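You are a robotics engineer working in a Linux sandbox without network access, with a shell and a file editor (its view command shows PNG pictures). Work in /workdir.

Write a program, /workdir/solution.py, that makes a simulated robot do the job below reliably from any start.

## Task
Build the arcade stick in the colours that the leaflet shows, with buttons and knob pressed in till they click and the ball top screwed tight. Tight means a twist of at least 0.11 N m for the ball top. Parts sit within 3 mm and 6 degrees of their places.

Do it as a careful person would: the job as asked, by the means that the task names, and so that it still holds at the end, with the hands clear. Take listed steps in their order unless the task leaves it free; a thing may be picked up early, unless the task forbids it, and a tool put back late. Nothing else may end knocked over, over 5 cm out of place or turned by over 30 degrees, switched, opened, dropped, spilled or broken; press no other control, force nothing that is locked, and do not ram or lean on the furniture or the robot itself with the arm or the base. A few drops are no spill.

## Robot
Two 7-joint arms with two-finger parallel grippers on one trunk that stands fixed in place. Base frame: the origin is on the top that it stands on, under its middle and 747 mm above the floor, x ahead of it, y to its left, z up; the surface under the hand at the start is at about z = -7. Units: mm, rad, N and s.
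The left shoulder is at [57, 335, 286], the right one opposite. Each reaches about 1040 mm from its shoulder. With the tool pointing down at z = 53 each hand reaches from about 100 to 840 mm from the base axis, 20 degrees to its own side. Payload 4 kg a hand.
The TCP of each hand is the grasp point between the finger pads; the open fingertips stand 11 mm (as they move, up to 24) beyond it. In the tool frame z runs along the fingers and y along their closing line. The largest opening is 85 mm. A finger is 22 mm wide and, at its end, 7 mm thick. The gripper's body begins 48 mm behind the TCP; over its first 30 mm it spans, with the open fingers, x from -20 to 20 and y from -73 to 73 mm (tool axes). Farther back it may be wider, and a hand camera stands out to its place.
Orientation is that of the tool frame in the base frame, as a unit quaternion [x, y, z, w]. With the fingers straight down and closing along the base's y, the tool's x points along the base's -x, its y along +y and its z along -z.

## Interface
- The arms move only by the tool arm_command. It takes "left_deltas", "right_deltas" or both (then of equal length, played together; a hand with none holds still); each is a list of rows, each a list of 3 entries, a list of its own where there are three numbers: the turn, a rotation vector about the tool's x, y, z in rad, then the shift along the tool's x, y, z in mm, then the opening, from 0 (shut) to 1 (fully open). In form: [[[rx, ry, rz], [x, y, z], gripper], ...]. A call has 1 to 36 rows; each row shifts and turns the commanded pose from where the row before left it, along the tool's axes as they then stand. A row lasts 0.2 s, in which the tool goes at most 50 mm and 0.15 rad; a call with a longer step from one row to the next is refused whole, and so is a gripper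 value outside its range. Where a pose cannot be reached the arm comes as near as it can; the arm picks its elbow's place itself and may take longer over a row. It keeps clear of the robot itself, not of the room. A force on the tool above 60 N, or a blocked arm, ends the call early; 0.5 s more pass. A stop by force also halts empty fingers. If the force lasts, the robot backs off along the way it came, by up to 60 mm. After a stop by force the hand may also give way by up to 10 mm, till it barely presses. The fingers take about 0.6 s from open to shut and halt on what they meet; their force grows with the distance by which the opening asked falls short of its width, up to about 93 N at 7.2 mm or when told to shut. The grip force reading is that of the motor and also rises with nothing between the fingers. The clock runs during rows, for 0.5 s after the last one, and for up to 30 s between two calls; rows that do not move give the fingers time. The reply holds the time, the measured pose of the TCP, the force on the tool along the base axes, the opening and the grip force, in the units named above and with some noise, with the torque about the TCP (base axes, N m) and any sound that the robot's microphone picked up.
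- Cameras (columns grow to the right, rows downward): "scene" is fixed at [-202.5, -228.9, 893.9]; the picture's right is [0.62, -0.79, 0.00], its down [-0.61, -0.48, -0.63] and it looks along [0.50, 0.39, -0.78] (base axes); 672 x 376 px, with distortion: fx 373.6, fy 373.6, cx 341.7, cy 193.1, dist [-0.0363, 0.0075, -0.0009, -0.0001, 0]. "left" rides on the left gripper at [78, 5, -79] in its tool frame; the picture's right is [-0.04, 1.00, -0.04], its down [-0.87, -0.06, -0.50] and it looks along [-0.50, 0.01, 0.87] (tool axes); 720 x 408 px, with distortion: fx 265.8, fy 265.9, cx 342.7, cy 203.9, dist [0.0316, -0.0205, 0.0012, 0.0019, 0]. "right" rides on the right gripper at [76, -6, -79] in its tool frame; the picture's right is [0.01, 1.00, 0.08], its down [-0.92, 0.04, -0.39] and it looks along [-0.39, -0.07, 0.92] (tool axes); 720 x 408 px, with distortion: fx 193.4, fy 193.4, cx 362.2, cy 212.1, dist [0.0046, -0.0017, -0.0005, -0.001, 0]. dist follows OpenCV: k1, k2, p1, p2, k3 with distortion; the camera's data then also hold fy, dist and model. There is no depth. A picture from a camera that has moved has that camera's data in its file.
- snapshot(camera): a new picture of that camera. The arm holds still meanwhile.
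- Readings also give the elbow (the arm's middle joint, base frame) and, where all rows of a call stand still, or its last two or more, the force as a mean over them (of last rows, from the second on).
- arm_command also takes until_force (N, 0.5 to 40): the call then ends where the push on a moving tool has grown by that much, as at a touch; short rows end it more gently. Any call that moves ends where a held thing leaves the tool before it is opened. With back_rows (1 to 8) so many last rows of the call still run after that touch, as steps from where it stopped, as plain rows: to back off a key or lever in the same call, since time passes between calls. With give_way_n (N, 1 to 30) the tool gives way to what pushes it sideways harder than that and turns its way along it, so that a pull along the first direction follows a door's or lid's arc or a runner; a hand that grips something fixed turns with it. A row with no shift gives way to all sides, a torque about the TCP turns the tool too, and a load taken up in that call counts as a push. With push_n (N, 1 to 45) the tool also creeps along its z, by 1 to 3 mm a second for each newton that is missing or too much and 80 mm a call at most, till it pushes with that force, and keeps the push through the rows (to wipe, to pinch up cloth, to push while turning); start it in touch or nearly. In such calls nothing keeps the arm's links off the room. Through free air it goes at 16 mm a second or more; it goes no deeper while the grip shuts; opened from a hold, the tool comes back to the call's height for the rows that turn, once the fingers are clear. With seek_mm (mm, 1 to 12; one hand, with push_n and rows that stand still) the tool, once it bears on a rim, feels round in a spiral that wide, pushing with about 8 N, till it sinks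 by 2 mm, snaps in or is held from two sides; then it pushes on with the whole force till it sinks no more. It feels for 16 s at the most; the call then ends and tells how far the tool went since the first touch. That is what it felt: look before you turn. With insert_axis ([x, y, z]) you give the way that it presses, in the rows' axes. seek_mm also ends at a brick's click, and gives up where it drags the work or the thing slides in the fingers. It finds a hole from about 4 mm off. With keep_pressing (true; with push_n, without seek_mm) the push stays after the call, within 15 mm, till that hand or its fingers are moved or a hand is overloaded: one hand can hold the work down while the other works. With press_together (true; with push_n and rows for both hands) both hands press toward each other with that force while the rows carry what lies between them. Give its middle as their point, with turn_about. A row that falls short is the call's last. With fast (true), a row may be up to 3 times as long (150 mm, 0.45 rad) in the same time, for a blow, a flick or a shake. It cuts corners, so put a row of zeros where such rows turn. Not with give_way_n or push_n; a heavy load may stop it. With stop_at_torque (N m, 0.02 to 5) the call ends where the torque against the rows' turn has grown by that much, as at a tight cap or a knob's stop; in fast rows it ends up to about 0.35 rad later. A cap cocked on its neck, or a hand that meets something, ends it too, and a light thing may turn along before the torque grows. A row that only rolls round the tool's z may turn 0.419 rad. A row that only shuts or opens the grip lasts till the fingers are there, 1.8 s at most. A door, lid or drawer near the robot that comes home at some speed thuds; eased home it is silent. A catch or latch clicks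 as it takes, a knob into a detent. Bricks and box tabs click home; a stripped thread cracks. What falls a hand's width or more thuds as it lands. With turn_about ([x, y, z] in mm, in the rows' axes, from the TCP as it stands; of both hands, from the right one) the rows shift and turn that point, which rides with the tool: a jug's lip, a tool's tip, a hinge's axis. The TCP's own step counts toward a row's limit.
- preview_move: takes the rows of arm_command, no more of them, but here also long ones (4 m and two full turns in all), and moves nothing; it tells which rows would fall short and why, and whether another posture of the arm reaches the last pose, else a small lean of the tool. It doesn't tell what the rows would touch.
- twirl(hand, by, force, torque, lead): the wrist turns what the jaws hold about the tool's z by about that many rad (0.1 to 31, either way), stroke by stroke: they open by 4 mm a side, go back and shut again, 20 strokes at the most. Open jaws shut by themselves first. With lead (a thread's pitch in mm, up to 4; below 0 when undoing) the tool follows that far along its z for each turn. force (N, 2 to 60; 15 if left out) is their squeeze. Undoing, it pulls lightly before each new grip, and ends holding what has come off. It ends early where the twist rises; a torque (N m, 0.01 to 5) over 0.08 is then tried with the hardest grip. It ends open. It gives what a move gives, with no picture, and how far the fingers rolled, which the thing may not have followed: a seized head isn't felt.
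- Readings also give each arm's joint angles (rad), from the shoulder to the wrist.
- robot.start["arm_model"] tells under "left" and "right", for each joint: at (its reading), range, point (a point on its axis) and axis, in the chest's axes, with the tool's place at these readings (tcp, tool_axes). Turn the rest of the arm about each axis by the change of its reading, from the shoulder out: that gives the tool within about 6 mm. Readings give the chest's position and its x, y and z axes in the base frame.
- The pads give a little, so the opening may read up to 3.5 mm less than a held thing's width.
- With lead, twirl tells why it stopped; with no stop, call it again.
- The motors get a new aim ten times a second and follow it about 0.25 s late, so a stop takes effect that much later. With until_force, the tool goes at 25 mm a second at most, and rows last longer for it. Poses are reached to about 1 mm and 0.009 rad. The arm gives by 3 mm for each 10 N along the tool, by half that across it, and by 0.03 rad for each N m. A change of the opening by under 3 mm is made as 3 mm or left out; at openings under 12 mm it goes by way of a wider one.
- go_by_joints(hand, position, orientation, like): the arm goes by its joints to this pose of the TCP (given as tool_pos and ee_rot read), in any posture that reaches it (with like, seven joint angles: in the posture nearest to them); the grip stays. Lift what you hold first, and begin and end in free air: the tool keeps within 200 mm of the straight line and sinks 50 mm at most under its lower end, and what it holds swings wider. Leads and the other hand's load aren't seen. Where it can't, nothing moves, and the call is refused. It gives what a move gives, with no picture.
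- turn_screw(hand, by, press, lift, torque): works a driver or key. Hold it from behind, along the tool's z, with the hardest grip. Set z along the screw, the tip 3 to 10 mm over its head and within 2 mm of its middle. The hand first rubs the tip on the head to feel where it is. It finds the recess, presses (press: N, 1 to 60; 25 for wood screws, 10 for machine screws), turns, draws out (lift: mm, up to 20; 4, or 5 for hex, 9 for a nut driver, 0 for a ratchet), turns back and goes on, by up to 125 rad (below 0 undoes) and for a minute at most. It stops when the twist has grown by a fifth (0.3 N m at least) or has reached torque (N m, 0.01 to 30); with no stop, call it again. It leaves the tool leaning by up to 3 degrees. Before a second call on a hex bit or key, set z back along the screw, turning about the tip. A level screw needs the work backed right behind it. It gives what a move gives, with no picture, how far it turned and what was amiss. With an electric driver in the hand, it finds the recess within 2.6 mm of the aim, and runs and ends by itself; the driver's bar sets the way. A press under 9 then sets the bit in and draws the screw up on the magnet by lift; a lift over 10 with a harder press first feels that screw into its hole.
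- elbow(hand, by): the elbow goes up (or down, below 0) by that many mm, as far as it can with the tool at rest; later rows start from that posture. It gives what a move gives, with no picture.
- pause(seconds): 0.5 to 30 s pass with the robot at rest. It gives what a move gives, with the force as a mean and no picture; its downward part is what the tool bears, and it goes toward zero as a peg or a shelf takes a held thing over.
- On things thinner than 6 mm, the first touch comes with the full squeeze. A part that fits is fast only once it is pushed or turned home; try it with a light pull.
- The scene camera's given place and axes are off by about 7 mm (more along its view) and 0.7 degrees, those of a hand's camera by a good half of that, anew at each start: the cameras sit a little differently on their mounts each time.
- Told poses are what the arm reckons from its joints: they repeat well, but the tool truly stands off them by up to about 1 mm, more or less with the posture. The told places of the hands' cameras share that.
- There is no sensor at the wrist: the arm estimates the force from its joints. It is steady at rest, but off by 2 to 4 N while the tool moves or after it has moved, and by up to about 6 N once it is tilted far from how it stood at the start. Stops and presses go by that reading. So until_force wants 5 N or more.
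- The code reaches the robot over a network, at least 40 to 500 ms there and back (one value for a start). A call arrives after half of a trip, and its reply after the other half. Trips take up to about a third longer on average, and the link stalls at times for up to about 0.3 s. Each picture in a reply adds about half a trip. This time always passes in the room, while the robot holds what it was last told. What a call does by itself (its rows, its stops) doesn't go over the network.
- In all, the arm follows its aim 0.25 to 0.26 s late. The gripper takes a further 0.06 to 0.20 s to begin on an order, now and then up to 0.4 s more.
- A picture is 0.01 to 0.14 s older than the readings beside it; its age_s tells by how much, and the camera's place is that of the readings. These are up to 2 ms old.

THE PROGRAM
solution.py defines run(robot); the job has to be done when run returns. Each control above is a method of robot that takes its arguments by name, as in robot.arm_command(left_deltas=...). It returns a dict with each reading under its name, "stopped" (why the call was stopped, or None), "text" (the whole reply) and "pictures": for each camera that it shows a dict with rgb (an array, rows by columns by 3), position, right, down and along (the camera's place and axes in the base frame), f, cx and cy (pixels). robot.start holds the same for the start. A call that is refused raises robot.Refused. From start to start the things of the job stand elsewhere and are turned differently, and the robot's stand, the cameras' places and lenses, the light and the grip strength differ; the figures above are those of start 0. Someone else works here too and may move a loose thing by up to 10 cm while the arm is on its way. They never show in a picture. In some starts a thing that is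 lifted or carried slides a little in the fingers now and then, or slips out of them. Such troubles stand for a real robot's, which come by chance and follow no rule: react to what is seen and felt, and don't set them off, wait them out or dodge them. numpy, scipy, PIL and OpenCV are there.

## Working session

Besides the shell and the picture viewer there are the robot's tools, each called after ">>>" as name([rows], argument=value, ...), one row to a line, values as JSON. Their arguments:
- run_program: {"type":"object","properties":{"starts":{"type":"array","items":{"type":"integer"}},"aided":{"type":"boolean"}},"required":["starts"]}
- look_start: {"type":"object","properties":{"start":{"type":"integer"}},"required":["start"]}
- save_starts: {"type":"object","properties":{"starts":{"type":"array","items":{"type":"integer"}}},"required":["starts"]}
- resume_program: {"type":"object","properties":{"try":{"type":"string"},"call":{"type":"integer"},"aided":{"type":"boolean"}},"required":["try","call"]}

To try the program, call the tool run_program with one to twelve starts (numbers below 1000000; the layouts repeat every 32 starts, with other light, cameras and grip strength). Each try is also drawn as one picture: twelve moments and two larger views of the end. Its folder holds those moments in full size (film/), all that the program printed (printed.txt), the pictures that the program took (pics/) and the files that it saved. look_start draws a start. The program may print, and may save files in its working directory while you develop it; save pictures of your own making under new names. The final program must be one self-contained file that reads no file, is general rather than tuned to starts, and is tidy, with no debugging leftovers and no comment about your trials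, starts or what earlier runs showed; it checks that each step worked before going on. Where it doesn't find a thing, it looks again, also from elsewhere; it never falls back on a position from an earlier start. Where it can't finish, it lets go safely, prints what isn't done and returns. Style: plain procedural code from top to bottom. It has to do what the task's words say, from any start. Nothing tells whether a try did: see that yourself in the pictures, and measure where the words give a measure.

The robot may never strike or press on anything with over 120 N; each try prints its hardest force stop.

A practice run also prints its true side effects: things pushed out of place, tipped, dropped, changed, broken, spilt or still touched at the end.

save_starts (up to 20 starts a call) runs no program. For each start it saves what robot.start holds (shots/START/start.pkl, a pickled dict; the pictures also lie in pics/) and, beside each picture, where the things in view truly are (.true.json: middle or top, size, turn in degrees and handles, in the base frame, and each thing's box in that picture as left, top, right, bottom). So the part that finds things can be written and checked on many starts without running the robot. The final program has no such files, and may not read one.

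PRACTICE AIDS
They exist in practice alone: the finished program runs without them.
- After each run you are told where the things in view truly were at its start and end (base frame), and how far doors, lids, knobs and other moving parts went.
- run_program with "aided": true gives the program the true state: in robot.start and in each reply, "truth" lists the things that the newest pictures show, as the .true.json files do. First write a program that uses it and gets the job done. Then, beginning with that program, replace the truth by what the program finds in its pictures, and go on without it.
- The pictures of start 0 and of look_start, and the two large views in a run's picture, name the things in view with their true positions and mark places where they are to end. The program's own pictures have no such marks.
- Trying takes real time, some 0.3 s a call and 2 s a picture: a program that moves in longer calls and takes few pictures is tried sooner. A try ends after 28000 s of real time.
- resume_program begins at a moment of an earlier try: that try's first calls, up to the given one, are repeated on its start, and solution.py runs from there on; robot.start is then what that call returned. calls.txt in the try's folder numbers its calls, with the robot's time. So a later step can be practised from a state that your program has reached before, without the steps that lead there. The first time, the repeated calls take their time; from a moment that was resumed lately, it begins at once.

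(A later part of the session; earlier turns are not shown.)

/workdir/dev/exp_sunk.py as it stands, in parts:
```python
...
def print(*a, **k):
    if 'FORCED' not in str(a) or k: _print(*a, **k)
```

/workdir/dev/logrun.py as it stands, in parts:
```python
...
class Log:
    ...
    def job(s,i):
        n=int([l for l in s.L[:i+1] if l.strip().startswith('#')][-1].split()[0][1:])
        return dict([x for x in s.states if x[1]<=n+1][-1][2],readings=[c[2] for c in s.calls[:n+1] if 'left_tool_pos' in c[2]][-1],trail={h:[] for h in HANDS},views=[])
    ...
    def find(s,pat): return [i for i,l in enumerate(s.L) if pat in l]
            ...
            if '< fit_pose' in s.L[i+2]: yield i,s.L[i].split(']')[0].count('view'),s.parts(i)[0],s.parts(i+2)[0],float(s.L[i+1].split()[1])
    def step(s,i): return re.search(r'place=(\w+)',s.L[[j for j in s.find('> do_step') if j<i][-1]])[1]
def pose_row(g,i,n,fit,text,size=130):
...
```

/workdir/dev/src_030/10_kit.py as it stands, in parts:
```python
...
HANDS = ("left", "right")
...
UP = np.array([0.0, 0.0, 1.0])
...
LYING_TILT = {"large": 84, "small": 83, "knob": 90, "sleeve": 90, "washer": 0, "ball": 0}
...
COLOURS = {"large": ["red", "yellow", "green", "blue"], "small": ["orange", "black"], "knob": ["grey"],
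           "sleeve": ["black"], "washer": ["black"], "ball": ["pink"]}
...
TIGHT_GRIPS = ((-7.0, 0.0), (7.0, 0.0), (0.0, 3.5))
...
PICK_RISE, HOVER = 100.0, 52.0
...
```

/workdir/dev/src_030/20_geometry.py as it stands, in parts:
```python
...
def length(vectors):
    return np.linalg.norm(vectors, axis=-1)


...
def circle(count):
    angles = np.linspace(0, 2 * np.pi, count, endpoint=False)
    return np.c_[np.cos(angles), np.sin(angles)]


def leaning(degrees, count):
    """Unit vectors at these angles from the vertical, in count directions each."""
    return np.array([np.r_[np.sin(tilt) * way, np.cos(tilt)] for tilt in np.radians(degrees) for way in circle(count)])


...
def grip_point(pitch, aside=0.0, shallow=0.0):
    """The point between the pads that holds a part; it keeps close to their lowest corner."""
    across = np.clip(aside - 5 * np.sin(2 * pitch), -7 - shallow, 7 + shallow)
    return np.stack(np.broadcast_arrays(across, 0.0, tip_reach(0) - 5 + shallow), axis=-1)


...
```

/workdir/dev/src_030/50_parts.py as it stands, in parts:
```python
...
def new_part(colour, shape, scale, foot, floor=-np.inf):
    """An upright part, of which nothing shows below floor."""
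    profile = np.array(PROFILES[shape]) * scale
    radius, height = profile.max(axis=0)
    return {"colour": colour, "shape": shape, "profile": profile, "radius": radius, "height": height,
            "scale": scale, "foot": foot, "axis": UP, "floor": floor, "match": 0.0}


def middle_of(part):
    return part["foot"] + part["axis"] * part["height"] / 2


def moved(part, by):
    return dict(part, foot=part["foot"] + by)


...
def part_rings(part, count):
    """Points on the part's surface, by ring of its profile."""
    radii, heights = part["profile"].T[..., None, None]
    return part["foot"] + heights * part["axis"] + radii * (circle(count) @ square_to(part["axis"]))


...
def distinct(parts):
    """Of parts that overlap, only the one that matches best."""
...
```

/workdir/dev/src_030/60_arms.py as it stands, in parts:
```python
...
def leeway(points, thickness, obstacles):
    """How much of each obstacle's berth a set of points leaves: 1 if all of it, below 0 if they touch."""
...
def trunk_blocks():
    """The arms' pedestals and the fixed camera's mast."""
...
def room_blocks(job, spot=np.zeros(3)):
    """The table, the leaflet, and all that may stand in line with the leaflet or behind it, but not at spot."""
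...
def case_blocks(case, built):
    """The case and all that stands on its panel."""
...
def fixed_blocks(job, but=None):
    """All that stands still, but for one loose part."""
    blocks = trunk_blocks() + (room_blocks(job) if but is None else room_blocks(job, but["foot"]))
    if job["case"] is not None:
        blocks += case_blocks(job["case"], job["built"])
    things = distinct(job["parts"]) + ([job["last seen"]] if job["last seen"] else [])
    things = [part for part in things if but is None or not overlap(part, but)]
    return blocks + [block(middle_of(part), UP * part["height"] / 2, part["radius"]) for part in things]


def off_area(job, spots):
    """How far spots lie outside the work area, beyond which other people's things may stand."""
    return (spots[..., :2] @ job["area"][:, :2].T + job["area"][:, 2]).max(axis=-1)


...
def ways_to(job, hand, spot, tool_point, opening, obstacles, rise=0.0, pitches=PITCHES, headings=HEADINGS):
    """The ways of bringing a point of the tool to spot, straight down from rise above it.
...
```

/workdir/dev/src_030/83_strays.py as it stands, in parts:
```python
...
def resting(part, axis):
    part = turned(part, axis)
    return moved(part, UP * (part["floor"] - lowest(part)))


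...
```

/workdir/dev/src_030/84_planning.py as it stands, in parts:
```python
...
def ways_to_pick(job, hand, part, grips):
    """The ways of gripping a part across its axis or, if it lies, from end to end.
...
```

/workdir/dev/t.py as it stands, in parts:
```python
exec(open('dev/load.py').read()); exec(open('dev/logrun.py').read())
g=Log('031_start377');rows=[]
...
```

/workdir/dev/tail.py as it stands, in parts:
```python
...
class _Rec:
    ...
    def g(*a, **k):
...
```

View /workdir/dev/a.png

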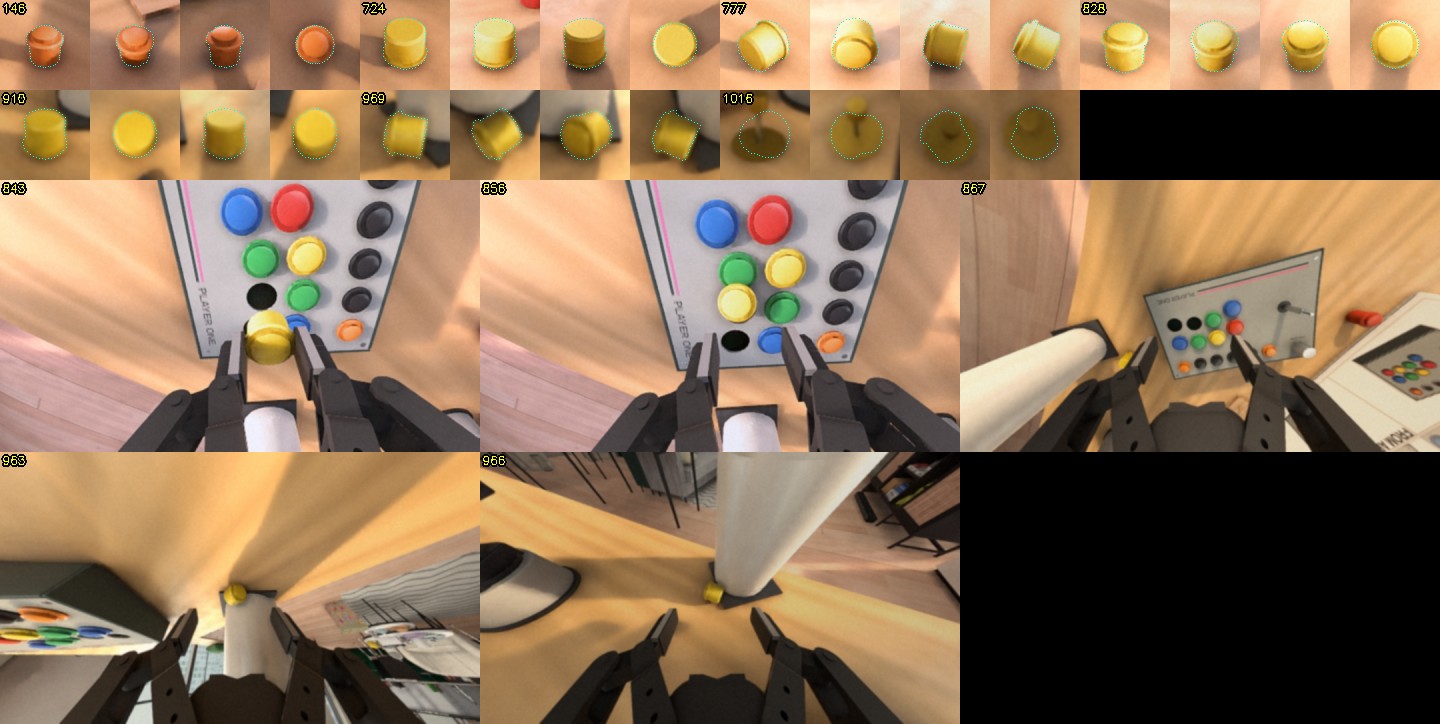

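```bash
cd /workdir && cat > dev/reach.py <<'E'
exec(open('dev/load.py').read()); exec(open('dev/logrun.py').read())
import collections
rng=np.random.default_rng(int(sys.argv[1]));R=collections.defaultdict(list);grips=((0.,0.),*TIGHT_GRIPS);T=time.time()
def grab(job,hand,part,up=2,rise=PICK_RISE):
    span=np.hypot(2*part['radius'],part['height'])
    return ways_to(job,hand,middle_of(part)+UP*up,lambda p:grip_point(p,0,3.5),span+5,fixed_blocks(job,but=part),rise)
D=sorted(glob.glob('runs/031*')+glob.glob('runs/02[56]*'));out=[]
while time.time()-T<420:
    d=D[rng.integers(len(D))];g=Log(d[5:]);I=g.find('> do_step');job=g.job(I[rng.integers(len(I))]);job['last seen']=None
    for _ in range(6):
        shape=rng.choice(['large','small','knob','sleeve','ball'],p=[.4,.3,.1,.1,.1]);p=new_part(COLOURS[shape][0],shape,job['case'][4],np.zeros(3),job['table'])
        p=resting(p,[UP,-UP,leaning([LYING_TILT[shape]],72)[rng.integers(72)]][rng.choice(3,p=[.15,.1,.75])])
        B=trunk_blocks()+room_blocks(job)[1:2]+case_blocks(job['case'],[])[:1];names=['trunk']*3+['ped']*4+['leaf','case']
        B=[dict(b,half=b['half']-[3,3,0]*np.array(n=='case')) for b,n in zip(B,names)]
        def hit(q): return leeway(part_rings(q,16).reshape(-1,3),0,B)
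        while True:
            s=np.r_[job['case'][:2]+rng.normal(0,170,2),0];q=moved(p,s)
            if off_area(job,s)<0 and hit(q).min()>0: break
        v=np.r_[circle(72)[rng.integers(72)],0]
        for k in range(150):
            if hit(moved(q,v)).min()<=0: break
            q=moved(q,v)
        else: continue
        if any(length((middle_of(q)-middle_of(e))[:2])<q['radius']+e['radius'] for e in distinct(job['parts'])): continue
        n=names[hit(moved(q,v)).argmin()]
        a=any(ways_to_pick(job,h,q,[gr]) for gr in grips for h in HANDS);b=a or any(grab(job,h,q) for h in HANDS);c=b or any(grab(job,h,q,6,60) for h in HANDS)
        R[n].append((a,b,c))
        if not a: out.append((d,job,q,n,b,c))
for n,v in R.items(): print(n,len(v),np.mean(v,axis=0))
pickle.dump(out,open(f'dev/unreach{sys.argv[1]}.pkl','wb'))
E
export OMP_NUM_THREADS=1 OPENBLAS_NUM_THREADS=1; (python3 dev/reach.py 0 & python3 dev/reach.py 1; wait)
```

```text
Still running in the background as job /tmp/bash_jobs.1000/0e19133f9a88 (pid 5301).
```

```bash
cd /workdir; ls; J=/tmp/bash_jobs.1000/0e19133f9a88; ls $J; cat $J/stdout | tail -20; cat $J/stderr | tail; cat $J/rc; ps aux | grep reach | head
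```

```text
dev
pics
runs
shots
solution.py
src
start0
pid
stderr
stdout
waiter
agent     5333  0.0  0.0   4320  2632 ?        S    01:44   0:00 grep reachcat: /tmp/bash_jobs.1000/0e19133f9a88/rc: No such file or directory
```

```bash
cd /workdir; wc -l src/*.py; cat src/84_planning.py
```

```text
   82 src/10_kit.py
  179 src/20_geometry.py
  109 src/30_case.py
   85 src/40_leaflet.py
  183 src/50_parts.py
  210 src/60_arms.py
  127 src/70_moves.py
  134 src/80_survey.py
   93 src/82_finding.py
  223 src/83_strays.py
  303 src/84_planning.py
  119 src/99_run.py
 1847 total
# ---------------------------------------------------------------- picking up and setting down

def on_its_head(part):
    return part["axis"][Z] < -0.35


def stem_width(part):
    return 2 * (part["profile"][1, 0] if part["shape"] in HOLE_SHAPES else part["radius"])


def grip_spot(part):
    height = part["scale"] * GRIP_HEIGHT[part["shape"]]
    spot = part["foot"] + part["axis"] * (part["height"] - height if on_its_head(part) else height)
    return np.r_[spot[:2], max(spot[Z], part["floor"] + 2)]


def blocks_around_seat(job, step, but=None):
    """The obstacles other than the step's own post, shaft or part."""
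    seat = on_case(job["case"], step["spot"])
    return [each for each in fixed_blocks(job, but) if length((each["middle"] - seat)[:2]) > 10]


def ways_to_pick(job, hand, part, grips):
    """The ways of gripping a part across its axis or, if it lies, from end to end.

    Those are dearer in which the camera does not see it, and those that have already failed.
    A stray washer is too thin for the ends of the pads: it takes the corners of slanting fingers.
    """
    def surcharge(way, sighted):
        failed = [tried["axes"][:, Y] for tried in job["tried"] if length(way["spot"] - tried["spot"]) < 15]
        return 2 * (not sighted) + 6 * sum(abs(way["axes"][:, Y] @ line) > 0.98 for line in failed)

    flat = part["shape"] == "washer" and astray(part)
    grips, pitches = ([CORNER_GRIP], PITCHES[PITCHES > 0.6]) if flat else (grips, PITCHES)
    across = np.arctan2(part["axis"][Y], part["axis"][X]) + np.array([0, np.pi])
    holds_on = [(grip_spot(part), 2 * part["radius"], across)]
    if abs(part["axis"][Z]) > 0.97 or part["shape"] == "ball":
        holds_on.append((grip_spot(part), 2 * part["radius"], HEADINGS + job["case"][3]))
    elif abs(part["axis"][Z]) < 0.3:
        askew = np.add.outer(across, np.radians([-18, 0, 18])).ravel()
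        holds_on += [(part["foot"] + 11 * part["axis"], 2 * part["radius"], askew),
                     (middle_of(part), part["height"], askew + np.pi / 2)]
    ways, blocks = [], fixed_blocks(job, but=part)
    for (spot, width, headings), grip in [(hold, grip) for hold in holds_on for grip in grips]:
        for way in ways_to(job, hand, spot, lambda pitch: grip_point(pitch, *grip), width + 12, blocks, PICK_RISE,
                           pitches, headings):
            ways.append(dict(way, part=part, spot=spot, width=width, shallow=grip[1], cost=way["cost"] + any(grip)))
    eyes = np.reshape([way["spot"] + way["offset"] + way["axes"] @ job["eyes"][hand] for way in ways], (-1, 3))
    return [dict(way, sighted=sighted, cost=way["cost"] + surcharge(way, sighted))
            for way, sighted in zip(ways, in_full_view(job, part, eyes + UP * PICK_RISE))]


def ways_to_place(job, hand, part, step, **choices):
    """The ways of putting the part into the step's seat; the camera should be over the panel rather than beside it."""
    case, led = job["case"], ENTRY[part["shape"]][1] - 2
    spot = on_case(case, step["spot"], led + GRIP_HEIGHT[part["shape"]])
    blocks = blocks_around_seat(job, step, part)
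    ways = ways_to(job, hand, spot, grip_point, 2 * part["radius"] + 8, blocks, HOVER - led, **choices)
    inward = (on_case(case, HOLES.mean(axis=0)) - spot) * [1, 1, 0]
    return [dict(way, cost=way["cost"] + (length(inward) - inward @ about(Z, way["heading"])[:, X]) / 120)
            for way in ways]


def ways_to_transfer(job, step, parts, grips):
    """The ways of taking one of the upright parts such that the same grip can put it in."""
    ways = []
    for hand in HANDS:
        placings = sorted(ways_to_place(job, hand, parts[0], step), key=lambda way: -way["cost"])
        place_costs = {way["pitch"]: way["cost"] for way in placings}
        ways += [dict(way, cost=way["cost"] + place_costs[way["pitch"]]) for part in parts if upright(part)
                 for way in ways_to_pick(job, hand, part, grips) if way["pitch"] in place_costs]
    return ways


def tilt_cost(axis_in_hand, pitches):
    """The cost of the least tilt with which a held part can be set down at one of these pitches."""
    return 10 * np.arccos(np.clip((tool_axes(0.0, pitches) @ axis_in_hand)[..., Z].max(), -1, 1))


def in_hand(job, hand):
    """The held part where it now is."""
    tcp, axes = tool_pose(job["readings"], hand)
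    held = job["held"][hand]
    return dict(held, foot=tcp + axes @ held["foot"], axis=axes @ held["axis"])


def holds(job, hand):
    return job["readings"][hand + "_width"] > job["opening"][hand] + 0.8


def pick(job, way):
    """From the top of the way, takes a close look at its part, grips it and lifts it."""
    hand, part = way["hand"], way["part"]
    forget(job, part)
    job["last seen"] = dict(part, axis=np.zeros(3))
    seen = fit_part(look(job, hand), part, 7 if upright(part) else 2) if way["sighted"] else part
    if seen["match"] < min(0.45, 0.7 * part["match"]):
        if not astray(part):
            raise Setback("the part is not where it was")
        seen = part
    job["tried"].append(way)
    target = way["spot"] + way["offset"] + seen["foot"] - part["foot"]
    if not move(job, hand, target + UP * 30, opening=way["width"] + 12):
        shift(job, hand, target - UP * way["shallow"] - tool_pose(job["readings"], hand)[0], until_force=8)
    if tool_pose(job["readings"], hand)[0][Z] > target[Z] + 2.5:
        raise Setback("the fingers met something beside the part")
    stem = min(stem_width(part), way["width"])
    set_fingers(job, hand, (stem if on_its_head(part) else way["width"]) - SQUEEZE[part["shape"]])
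    width = job["readings"][hand + "_width"] + 0.5
    if not holds(job, hand) or width > way["width"] + (2.2 if upright(part) else 5):
        raise Setback("the fingers did not close on the part")
    if upright(part) and abs(width - stem) + 1.5 < abs(width - way["width"]):
        seen = turned(seen, -UP)
    tcp, axes = tool_pose(job["readings"], hand)
    middle = (middle_of(seen) - tcp) @ axes * [1, 0, 1]
    job["held"][hand] = turned(dict(moved(seen, middle - middle_of(seen)), floor=-np.inf), seen["axis"] @ axes)
    if shift(job, hand, UP * PICK_RISE, step=25) or not holds(job, hand):
        raise Setback("the part did not come up")
    job["tried"].clear()


def let_go(job, hand, rise):
    job["last seen"], job["held"][hand] = in_hand(job, hand), None
    set_fingers(job, hand, job["readings"][hand + "_width"] + 7.5)
    shift(job, hand, UP * rise, step=20)


def bare_spots(job, hand):
    """The most open spots of the work area."""
    spots = grid(np.arange(0, 800, 20), np.arange(-800, 800, 20), [job["table"]]).reshape(-1, 3)
    spots = spots[off_area(job, spots) < -10]
    blocks = [dict(each, berth=130) for each in fixed_blocks(job) if each["middle"][Z] > job["table"] - 400]
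    room = leeway(spots[:, None] + UP * 10, 0, blocks).min(axis=1)
    clutter = np.full(len(spots), 30.0)
    around = np.multiply.outer(np.arange(4, 46, 3), circle(24) @ np.eye(2, 3)).reshape(-1, 3)
    for view in job["views"]:
        slopes = np.sqrt(sample(view["slopes"], project(view, spots[:, None] + around)) @ [1, 0, 1])
        clutter = np.where(view_quality(job, view, spots + UP * 5) > 0.6,
                           np.minimum(clutter, np.percentile(slopes, 96, axis=1)), clutter)
    merit = room - clutter / 25 - abs(length((spots - SHOULDERS[hand])[:, :2]) - 450) / 700
    chosen = []
    for spot in spots[np.argsort(-merit)]:
        if len(chosen) < 6 and all(length(spot - earlier) > 70 for earlier in chosen):
            chosen.append(spot)
    return chosen


def set_down(job, hand):
    """Puts the held part on a bare spot of the table, as nearly upright as the hand can."""
    held, ways, blocks = job["held"][hand], [], fixed_blocks(job)

    def base(pitches):
        downward = -tool_axes(0.0, pitches)[:, Z]
        depth = ((part_rings(held, 32).reshape(-1, 3) - middle_of(held)) @ downward.T).max(axis=0)
        return middle_of(held) + downward * depth[:, None]

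    for rank, spot in enumerate(bare_spots(job, hand)):
        ways += [dict(way, spot=spot, cost=way["cost"] + 0.4 * rank) for way in
                 ways_to(job, hand, spot + UP * 3, base, 2 * held["radius"] + 8, blocks, PICK_RISE)]
    way = go(job, ways, lambda way: tilt_cost(held["axis"], way["pitch"]))
    if not move(job, hand, way["spot"] + way["offset"] + UP * 8, until_force=8):
        shift(job, hand, -UP * 9, step=1.5, until_force=5)
    let_go(job, hand, PICK_RISE)


# ---------------------------------------------------------------- fitting the parts

def come_over_seat(job, step, find_ways):
    """Takes a hand to the top of a way to the seat, following the case if it is moved. Returns the way and a view."""
    for _ in range(4):
        way, seat = go(job, find_ways()), on_case(job["case"], step["spot"])
        view = look(job, way["hand"])
        if not follow_case(job, view):
            check_case(job, way["hand"])
            go(job, [way])
        if length(on_case(job["case"], step["spot"]) - seat) < 8:
            return way, view
    raise Setback("the hand could not be brought over the seat")


def insert(job, hand, step):
    """Lowers the held part into its seat, feeling for it if it meets the rim. Returns whether it went in."""
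    meet, led, free = (on_case(job["case"], step["spot"], height) for height in ENTRY[step["shape"]])

    def foot():
        return in_hand(job, hand)["foot"]

    if shift(job, hand, meet + UP * 5 - foot(), until_force=8):
        return False
    shift(job, hand, free - foot(), step=1.2, until_force=7)
    if foot()[Z] > led[Z] and holds(job, hand):
        feel_down(job, hand)
    return foot()[Z] < led[Z] and holds(job, hand)


def put_in(job, hand, step, pitch):
    """Carries the held part over its seat, sees how it sits in the fingers, and leaves it in the seat.

    A knob or ball that will not go on is taken to have its bore elsewhere, so that it is set down on another side.
    """
    for _ in range(3):
        _, view = come_over_seat(job, step, lambda: ways_to_place(job, hand, in_hand(job, hand), step, pitches=[pitch]))
        part = in_hand(job, hand)
        seen = fit_part(view, part, 4)
        if seen["match"] > 0.5:
            job["held"][hand] = moved(job["held"][hand], 0.7 * (seen["foot"] - part["foot"]) @ view["tool"][1])
        if insert(job, hand, step):
            return let_go(job, hand, 55)
        if not holds(job, hand) or shift(job, hand, UP * HOVER):
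            break
    if step["shape"] in ("knob", "ball"):
        job["held"][hand] = turned(job["held"][hand], -job["held"][hand]["axis"])
    raise Setback("the part did not go into its seat")


def press_home(job, step):
    """Presses on the part with the shut fingertips, harder and harder, until it clicks.

    An outstretched arm is soft and pushes askew, so its aim may go deep and yields to the sideways force.
    """
    def top():
        return on_case(job["case"], step["spot"], HOME[step["shape"]] + PROFILES[step["shape"]][-1][1])

    def force():
        return np.array(job["readings"][hand + "_force"])

    way, _ = come_over_seat(job, step, lambda: [way for hand in HANDS for way in ways_to(
        job, hand, top() + UP * 3, touch_point, 0, blocks_around_seat(job, step), rise=45)])
    hand, target = way["hand"], top() + way["offset"]
    move(job, hand, target + UP * 16, opening=0, step=8)
    idle = force()
    move(job, hand, target - UP * 20, step=2, until_force=30)
    while "snap" not in job["heard"] and force()[Z] < 50:
        if tool_pose(job["readings"], hand)[0][Z] < target[Z] - 7 or job["aim"][hand][0][Z] < target[Z] - 70:
            break
        if shift(job, hand, (force() - idle) * [0.06, 0.06, 0] - UP * 1.5):
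            break
    move(job, hand, target + UP * 20)
    move(job, hand, target + UP * 60, opening=FULL_OPENING)
    if "snap" not in job["heard"]:
        raise Setback("the part did not click")


def slide_down(job, step):
    """Runs two fingers down beside the sleeve, so that the washer cannot stay caught on it."""
    def end():
        return on_case(job["case"], SHAFT, 10)

    way, _ = come_over_seat(job, step, lambda: [way for hand in HANDS for way in ways_to(
        job, hand, end(), touch_point, 20, blocks_around_seat(job, step), rise=50, pitches=[-0.1, 0.0, 0.1])])
    hand, target = way["hand"], end() + way["offset"]
    move(job, hand, target + UP * 42, opening=20)
    if move(job, hand, target, step=1.2, until_force=7):
        feel_down(job, hand)
    move(job, hand, target + UP * 62)


def check_seated(job, step):
    """Looks at the seat from two sides to see that the part is in it."""
    views = [view for turn in (-0.9, 0.9) for view in look_near(job, middle_of(seated(job, step)), 200, turn, -0.35)]
    views = [view for view in views if follow_case(job, view)]
    if not views or judged(views, fit_place(views, seated(job, step), 2.5, 2))["match"] < 0.5:
        raise Setback("the part is not in its seat")


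def twists_tight(job, hand):
    """Turns the ball on a little with the hardest grip. Returns whether it bore a twist well over tight."""
    def twist_after(angle):
        roll(job, hand, angle)
        return job["readings"][hand + "_wrist_torque"][Z]

    roll(job, hand, -(joints_of(job, hand) * JOINT_SIGNS[hand])[6])
    idle = np.mean([twist_after(0.025) for _ in range(3)])
    set_fingers(job, hand, 0)
    twists = [0.0]
    while len(twists) < 12 and min(twists[-2:]) < PROOF_TWIST:
        twists.append(twist_after(0.025) - idle)
    set_fingers(job, hand, 52)
    return min(twists[-2:]) >= PROOF_TWIST


def screw_tight(job, step):
    """Runs the ball top down its thread and tightens it."""
    def middle():
        return on_case(job["case"], SHAFT, LOOSE["ball"] + GRIP_HEIGHT["ball"])

    way, _ = come_over_seat(job, step, lambda: [way for hand in HANDS for way in ways_to(
        job, hand, middle(), grip_point, 50, blocks_around_seat(job, step), rise=45, pitches=[0.0])])
    hand, tight = way["hand"], False
    if move(job, hand, middle() + way["offset"], opening=50, until_force=8):
        raise Setback("the fingers did not get around the ball")
    for _ in range(7):
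        reply = job["robot"].twirl(hand=hand, by=20, force=20, torque=0.08, lead=1.0)
        stopped = take_reply(job, hand, reply)
        job["aim"][hand], job["opening"][hand] = tool_pose(reply, hand), min(reply[hand + "_width"], FULL_OPENING)
        tight = stopped and twists_tight(job, hand)
        if tight:
            break
    shift(job, hand, UP * 70)
    if not tight:
        raise Setback("the ball did not come tight")
```

```bash
cd /workdir; kill -- -$(cat /tmp/bash_jobs.1000/0e19133f9a88/pid); cat dev/reach.py; cat src/99_run.py; cat src/83_strays.py
```

```text
exec(open('dev/load.py').read()); exec(open('dev/logrun.py').read())
import collections
rng=np.random.default_rng(int(sys.argv[1]));R=collections.defaultdict(list);grips=((0.,0.),*TIGHT_GRIPS);T=time.time()
def grab(job,hand,part,up=2,rise=PICK_RISE):
    span=np.hypot(2*part['radius'],part['height'])
    return ways_to(job,hand,middle_of(part)+UP*up,lambda p:grip_point(p,0,3.5),span+5,fixed_blocks(job,but=part),rise)
D=sorted(glob.glob('runs/031*')+glob.glob('runs/02[56]*'));out=[]
while time.time()-T<420:
    d=D[rng.integers(len(D))];g=Log(d[5:]);I=g.find('> do_step');job=g.job(I[rng.integers(len(I))]);job['last seen']=None
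    for _ in range(6):
        shape=rng.choice(['large','small','knob','sleeve','ball'],p=[.4,.3,.1,.1,.1]);p=new_part(COLOURS[shape][0],shape,job['case'][4],np.zeros(3),job['table'])
        p=resting(p,[UP,-UP,leaning([LYING_TILT[shape]],72)[rng.integers(72)]][rng.choice(3,p=[.15,.1,.75])])
        B=trunk_blocks()+room_blocks(job)[1:2]+case_blocks(job['case'],[])[:1];names=['trunk']*3+['ped']*4+['leaf','case']
        B=[dict(b,half=b['half']-[3,3,0]*np.array(n=='case')) for b,n in zip(B,names)]
        def hit(q): return leeway(part_rings(q,16).reshape(-1,3),0,B)
        while True:
            s=np.r_[job['case'][:2]+rng.normal(0,170,2),0];q=moved(p,s)
            if off_area(job,s)<0 and hit(q).min()>0: break
        v=np.r_[circle(72)[rng.integers(72)],0]
        for k in range(150):
            if hit(moved(q,v)).min()<=0: break
            q=moved(q,v)
        else: continue
        if any(length((middle_of(q)-middle_of(e))[:2])<q['radius']+e['radius'] for e in distinct(job['parts'])): continue
        n=names[hit(moved(q,v)).argmin()]
        a=any(ways_to_pick(job,h,q,[gr]) for gr in grips for h in HANDS);b=a or any(grab(job,h,q) for h in HANDS);c=b or any(grab(job,h,q,6,60) for h in HANDS)
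        R[n].append((a,b,c))
        if not a: out.append((d,job,q,n,b,c))
for n,v in R.items(): print(n,len(v),np.mean(v,axis=0))
pickle.dump(out,open(f'dev/unreach{sys.argv[1]}.pkl','wb'))
# ---------------------------------------------------------------- the job

def start_job(robot):
    """All that the program keeps track of."""
    start = robot.start
    views = [make_view(start["pictures"][hand or "scene"], start, hand) for hand in (*HANDS, None)]
    return {"robot": robot, "readings": start, "heard": "", "working": None,
            "aim": {hand: tool_pose(start, hand) for hand in HANDS}, "trail": {hand: [] for hand in HANDS},
            "opening": dict.fromkeys(HANDS, FULL_OPENING), "held": dict.fromkeys(HANDS),
            "eyes": {view["hand"]: (view["eye"] - view["tool"][0]) @ view["tool"][1] for view in views[:2]},
            "trims": dict.fromkeys(HANDS, np.zeros(6)), "views": views,
            "table": -5.0, "leaflet": None, "case": None, "area": np.zeros((1, 3)), "racks": [], "parts": [],
            "last seen": None, "tried": [], "given up": [], "steps": [], "built": []}


def prepare(job):
    """Finds the leaflet, the case and the parts, and reads the steps."""
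    find_leaflet(job)
    job["views"] += survey(job)
    job["case"] = find_case(job, job["views"])
    for hand in (job["working"], other(job["working"])):
        calibrate_camera(job, hand)
    job["steps"] = read_steps(job)
    job["views"] = [trimmed(view, job["trims"][view["hand"]]) for view in job["views"] if view["hand"]]
    take_stock(job, job["views"])
    ends = on_leaflet(job["leaflet"], np.array([[LEAFLET_SPAN[0] - 150, 0], [LEAFLET_SPAN[1] + 150, 0]]))
    corners = [*ends, *(ends * [0, 1, 1]), *(part["foot"] for part in stock(job, SURE_MATCH))]
    job["area"] = ConvexHull(np.array(corners)[:, :2]).equations


def back_off(job):
    """After a setback, takes the working hand up, and puts down on the table what it still holds."""
    hand = job["working"]
    if job["held"][hand] and not holds(job, hand):
        job["last seen"], job["held"][hand] = dict(in_hand(job, hand), axis=np.zeros(3)), None
    if not job["held"][hand]:
        set_fingers(job, hand, min(job["readings"][hand + "_width"] + 12, FULL_OPENING))
    shift(job, hand, UP * max(job["table"] + 170 - job["aim"][hand][0][Z], 0), step=20)
    if job["held"][hand]:
        set_down(job, hand)
    set_fingers(job, hand, FULL_OPENING)


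def bring(job, step, parts):
    """Puts one of the parts into the seat, or else where it can be gripped for that. Returns whether it is in."""
    grips = ((0.0, 0.0), *TIGHT_GRIPS)
    direct = (try_ways(job, ways_to_transfer(job, step, parts, grips[:1]))
              or try_ways(job, ways_to_transfer(job, step, parts, grips[1:])))
    way = direct or go(job, [way for hand in HANDS for part in parts for way in ways_to_pick(job, hand, part, grips)],
                       lambda way: tilt_cost(way["part"]["axis"] @ way["axes"], PITCHES))
    pick(job, way)
    if direct and upright(in_hand(job, way["hand"])):
        put_in(job, way["hand"], step, way["pitch"])
        return True
    return False


def finish(job, step):
    """Makes the part fast that has been put into its seat."""
    if step["shape"] == "washer":
        slide_down(job, step)
    if step["shape"] in ("small", "large", "knob"):
        press_home(job, step)
    else:
        check_seated(job, step)
    if step["shape"] == "ball":
        screw_tight(job, step)
    job["built"].append(step["place"])


def do_step(job, step):
    """Fits the step's part, whatever befalls it on the way. What stays where it is for four tries is given up."""
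    def suitable(parts):
        return [part for part in parts if kind(part) == kind(step)]

    job["last seen"], job["heard"], parts, strays, misses = None, "", suitable(stock(job)), [], 0
    for attempt in range(18):
        try:
            if attempt:
                back_off(job)
                if step["shape"] == "washer":
                    slide_down(job, step)
            if len(strays) > 3 and all(length(stray["foot"] - strays[-1]["foot"]) < 30 for stray in strays[-4:]):
                job["given up"].append(strays.pop())
            if attempt or not parts:
                stray = search(job, step)
                strays += [stray] if stray and not is_seated(job, step, stray) else []
                parts = [stray] if stray else suitable(stock(job, SURE_MATCH))
                misses += not parts
            if misses > 1:
                break
            if parts and (is_seated(job, step, parts[0]) or bring(job, step, parts)):
                return finish(job, step)
        except Setback as setback:
            print(f"{name_of(step)}: {setback}")
    raise Setback(f"the {name_of(step)} could not be fitted")


def name_of(step):
    name = f"{step['colour']} {step['shape']}"
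    return f"{name} button for hole {step['place'] + 1}" if step["shape"] in HOLE_SHAPES else name


def run(robot):
    job = start_job(robot)
    try:
        prepare(job)
        for step in job["steps"]:
            do_step(job, step)
    except (Setback, robot.Refused) as setback:
        print("Stopped:", setback)
    try:
        if job["working"]:
            back_off(job)
            park(job, job["working"])
    except (Setback, robot.Refused) as setback:
        print("Stopped:", setback)
    undone = [name_of(step) for step in job["steps"] if step["place"] not in job["built"]]
    print("Not done: " + (", ".join(undone) or "everything") if undone or not job["steps"] else "The stick is built.")
# ---------------------------------------------------------------- finding a part that has gone astray

def off_case(case, spot):
    """How far a spot lies outside the outline of the case."""
    return (abs((spot - case[:3]) @ about(Z, case[3]))[:2] - CASE_HALF * case[4]).max()


def resting(part, axis):
    part = turned(part, axis)
    return moved(part, UP * (part["floor"] - lowest(part)))


def fit_place(views, part, reach, lift=0.0):
    """The part shifted by up to reach, and up or down by up to lift, to where the views together show it best."""
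    across, upward = np.linspace(-reach, reach, 9), np.unique(np.linspace(-lift, lift, 7))
    shifts = grid(across, across, upward).reshape(-1, 3)
    outlines = [project(view, silhouette(part, view["eye"]) + shifts[:, None]) for view in views]
    match, strength = np.mean([edge_support(view, outline) for view, outline in zip(views, outlines)], axis=0)
    return dict(moved(part, shifts[strength.argmax()]), match=match[strength.argmax()], strength=strength.max())


def judged(views, part):
    """The part with its match marked down where the views are few, doubt its size, or favour another colour."""
    borne_out = {colour: np.mean([colour_match(view, part, colour) * sharpness(view, part) for view in views]) + 1e-6
                 for colour in COLOURS[part["shape"]]}
    share = borne_out[part["colour"]] ** 2 / max(borne_out.values())
    return dict(part, match=part["match"] * share - 0.1 / len(views) ** 2)


def shade_at(case, views, spot, radius, height):
    """How bright the darkest of the views shows what is over a spot of the panel, as a share of the panel around it."""
    shares = [1.0]
    for view in views:
        inside = project(view, on_case(case, spot + radius * circle(12), height))
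        around = project(view, on_case(case, spot + 18.5 * circle(12), 1))
        if in_sight(view, around).all():
            inside, around = (sample(view["rgb"], pixels).max(axis=-1) for pixels in (inside, around))
            shares.append(inside.mean() / (np.percentile(around, 70) + 1))
    return min(shares)


def is_empty(case, views, shape, spot):
    """Whether a seat is plainly empty: the inside of the case is darker than a button, and the bare shaft is bright."""
    if shape in HOLE_SHAPES:
        return shade_at(case, views, spot, 6, 1) < 0.21
    return shape == "sleeve" and shade_at(case, views, spot, 3, 17) > 0.55


def seated(job, step):
    """The step's part as it looks in its seat before it is pressed or screwed home."""
    case = job["case"]
    part = new_part(*kind(step), case[4], on_case(case, step["spot"], LOOSE[step["shape"]]), case[Z])
    if step["shape"] == "sleeve":
        part["profile"] = np.vstack([[COLLAR_RADIUS * case[4], 0], part["profile"]])
    return part


def is_seated(job, step, part):
    off = part["foot"] - seated(job, step)["foot"]
    return upright(part) and length(off[:2]) < (5 if step["shape"] == "washer" else 3.5) and off[Z] < 12


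def plausible(job, part, taken):
    """Whether a stray part can have got to where this one is, which must be none of the taken spots."""
    spot, last = middle_of(part), job["last seen"]
    within_reach = off_area(job, spot) < 110 or (last is not None and length((spot - last["foot"])[:2]) < 160)
    return (within_reach and (off_case(job["case"], spot) < 6) == (part["floor"] > job["table"])
            and length((taken - spot)[:, :2]).min() > min(10, part["height"])
            and leeway(np.r_[spot[:2], 3][None], 0, trunk_blocks() + room_blocks(job)[1:2]).min() > 0)


def suspects(job, views, step, known):
    """All that may be a part of the step's kind, in a seat or in any pose elsewhere, but for known things."""
    def best_views(part):
        quality = np.array([view_quality(job, view, part["foot"][None] + UP * part["height"])[0] for view in views])
        return [views[index] for index in np.argsort(-quality)[:3] if quality[index] > 0.5]

    case, starts, found = job["case"], [], []
    holes = [place for place, shape in enumerate(HOLE_SHAPES)
             if shape == step["shape"] and place not in job["built"] and not is_empty(case, views, shape, HOLES[place])]
    taken = np.vstack([on_case(case, [*np.delete(HOLES, holes, axis=0), SHAFT]), *map(middle_of, known)])
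    for view, floor in [(view, floor) for view in views for floor in (job["table"], case[Z])]:
        model = new_part(*kind(step), case[4], UP * floor, floor)
        for spot in likely_spots(view, middle_of(model)[Z], (None, step["colour"])):
            part = moved(model, spot - middle_of(model))
            if (plausible(job, part, taken) and colour_match(view, part, step["colour"]) > 0.5
                    and all(length(part["foot"] - earlier["foot"]) > 9 for earlier in starts)):
                starts.append(part)
    axes = [UP, *leaning([90], 8)[:4]] if LYING_TILT[step["shape"]] else [UP]
    for start, shown in [(start, best_views(start)) for start in starts]:
        if shown:
            fits = [fit_place(shown, fit_place(shown, resting(start, axis), 10), 2.5, 6) for axis in axes]
            part = judged(shown, max(fits, key=lambda fit: fit["strength"]))
            if part["match"] > 0.2 and plausible(job, part, taken):
                found.append(part)
    for spot in HOLES[holes] if step["shape"] in HOLE_SHAPES else [step["spot"]]:
        part = seated(job, dict(step, spot=spot))
        shown = best_views(part)
        if shown and not is_empty(case, views, step["shape"], spot) and not any(overlap(part, each) for each in known):
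            part = judged(shown, fit_place(shown, part, 1.5))
            if part["match"] > 0.5:
                found.append(part)
    return distinct(found)


def close_views(job, part):
    """Slanting views of a part from three sides and one from above, as near as the open fingers allow.

    The farther the camera is outside the work area, the higher it stays.
    """
    middle, blocks, ways, views = middle_of(part), fixed_blocks(job, but=part), [], []
    for hand, gap in [(hand, gap) for hand in HANDS for gap in (55, 85, 130)]:
        for way in ways_to(job, hand, middle, lambda _: UP * gap, FULL_OPENING, blocks):
            sight = way["offset"] + way["axes"] @ job["eyes"][hand]
            ways.append(dict(way, sight=sight, cost=way["cost"] + gap / 40))
    eyes = middle + np.reshape([way["sight"] for way in ways], (-1, 3))
    usable = in_full_view(job, part, eyes) & (eyes[:, Z] - job["table"] > off_area(job, eyes) + 60)
    ways = [ways[index] for index in np.flatnonzero(usable)]
    for side in (*leaning([55], 3), UP):
        way = try_ways(job, ways, lambda way: 10 * (1 - unit(way["sight"]) @ side))
        if way:
            views.append(look(job, way["hand"]))
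            ways = [each for each in ways
                    if each["hand"] == way["hand"] and unit(each["sight"]) @ unit(way["sight"]) < 0.93]
    return views


def bore_evidence(views, knob):
    """How clearly the views show a dark bore in the knob's foot; below 0 if they show that there is none."""
    middle, evidence = middle_of(knob), 0
    for view in views:
        body = middle + (silhouette(knob, view["eye"]) - middle) * 0.6
        shade = sample(view["rgb"], project(view, np.vstack([knob["foot"], body]))).max(axis=-1)
        darkness = max(1 - shade[0] / (np.median(shade[1:]) + 1), 0)
        evidence += np.clip(-3 * knob["axis"] @ unit(view["eye"] - knob["foot"]) - 0.6, 0, 1) * (darkness - 0.45)
    return evidence


def ball_axis(views, ball, expected):
    """The axis of the ball, whose bore shows as a dark spot. Out of sight, it is as expected or right underneath."""
    middle, axes, evidence, exposure = middle_of(ball), leaning(np.arange(45, 181, 3), 120), 0, 0.1
    feet = middle - axes * ball["height"] / 2
    for view in views:
        shade, size = view["rgb"].mean(axis=-1) + 1, int(8 * view["focal"][0] / length(view["eye"] - middle)) | 1
        darkness = 1 - shade / cv2.morphologyEx(shade, cv2.MORPH_CLOSE, np.ones((size, size)))
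        facing = np.maximum(-(axes * unit(view["eye"] - feet)).sum(axis=-1), 0)
        evidence, exposure = evidence + facing * sample(darkness, project(view, feet)), exposure + facing
    if (evidence / exposure).max() > 0.3:
        return axes[(evidence / exposure).argmax()]
    return expected if 0.1 < expected[Z] < 0.82 else UP


def fit_pose(views, part, expected):
    """The pose that best explains close views of a part. A pose at rest, and the expected axis, are favoured."""
    def refit(start, reach):
        fit = fit_place(views, fit_place(views, start, reach, reach), reach / 5, reach / 5)
        tilt = np.degrees(np.arccos(np.clip(fit["axis"][Z], -1, 1)))
        at_rest = min(tilt, 180 - tilt, abs(tilt - LYING_TILT[part["shape"]])) < 1
        bore = bore_evidence(views, fit) if part["shape"] == "knob" else 0
        return dict(fit, merit=fit["strength"] * (1 + 0.03 * at_rest + 0.04 * fit["axis"] @ expected + 0.2 * bore))

    def best(fits):
        return max(fits, key=lambda fit: fit["merit"])

    if part["shape"] == "ball":
        part = refit(turned(part, UP), 8)
        return turned(part, ball_axis(views, part, expected))
    if part["shape"] == "washer":
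        return best(refit(turned(part, axis), 8) for axis in (UP, *leaning([12], 6), *leaning([30, 50, 70], 12)))
    lying = LYING_TILT[part["shape"]]
    axes = [UP, *leaning([45, lying], 12)] + [-UP, *leaning([135], 8)] * (part["shape"] != "sleeve")
    fits = sorted((refit(turned(part, axis), 7) for axis in axes), key=lambda fit: -fit["merit"])[:4]
    axes = leaning([lying, 20, 32, 44, 56, 68, 105, 120, 135, 150], 36)
    return best(fits + [refit(turned(fit, axis), 2) for fit in fits for axis in axes[axes @ fit["axis"] > 0.955]])


def examine(job, views, step, suspect, known, last):
    """What close views make of a suspect or, if that may be but its shadow, of the likeliest thing beside it."""
    def verdict(start):
        expected = last["axis"] if last and overlap(start, last) else np.zeros(3)
        return judged(views, fit_pose(views, start, expected))

    part = verdict(suspect)
    if part["match"] > SURE_MATCH:
        return part
    beside = [each for each in suspects(job, views, step, known) if length(each["foot"] - suspect["foot"]) < 60]
    return max([part, *map(verdict, beside[:1])], key=match_of)


def searches(job, spot):
    """Sets of views in ever wider circles: around the spot if there is one, all along the case, and of the table."""
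    if spot is None:
        yield job["views"]
    else:
        yield [view for turn in (-1.5, 0, 1.5) for view in look_near(job, spot, 290, turn, 0.6)]
    sides = on_case(job["case"], circle(4) * (CASE_HALF + 45), -CASE_HEIGHT)
    yield [view for side in sides for view in look_near(job, side, 270, 0, 0.25)]
    yield survey(job, 340, 0.7)
    yield survey(job, 440, -0.9)


def search(job, step):
    """The part of the step's kind that is not accounted for, with its pose, or None."""
    known = stock(job, SURE_MATCH) + job["given up"]
    last, examined = job["last seen"], []
    for views in searches(job, None if last is None else np.r_[last["foot"][:2], job["table"]]):
        if views is not job["views"]:
            for view in views:
                follow_case(job, view)
            take_stock(job, views)
            job["views"] = (job["views"] + views)[-16:]
        for suspect in suspects(job, views, step, known + examined)[:2]:
            job["last seen"] = suspect
            close = close_views(job, suspect)
            if close:
                part = examine(job, close, step, suspect, known, last)
                if part["match"] > 0.46:
                    return part
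                examined.append(dict(part, match=part["match"] * np.mean([stands_out(view, part) for view in close])))
        job["last seen"] = last
    return max((part for part in examined if part["match"] > 0.25), key=match_of, default=None)
```

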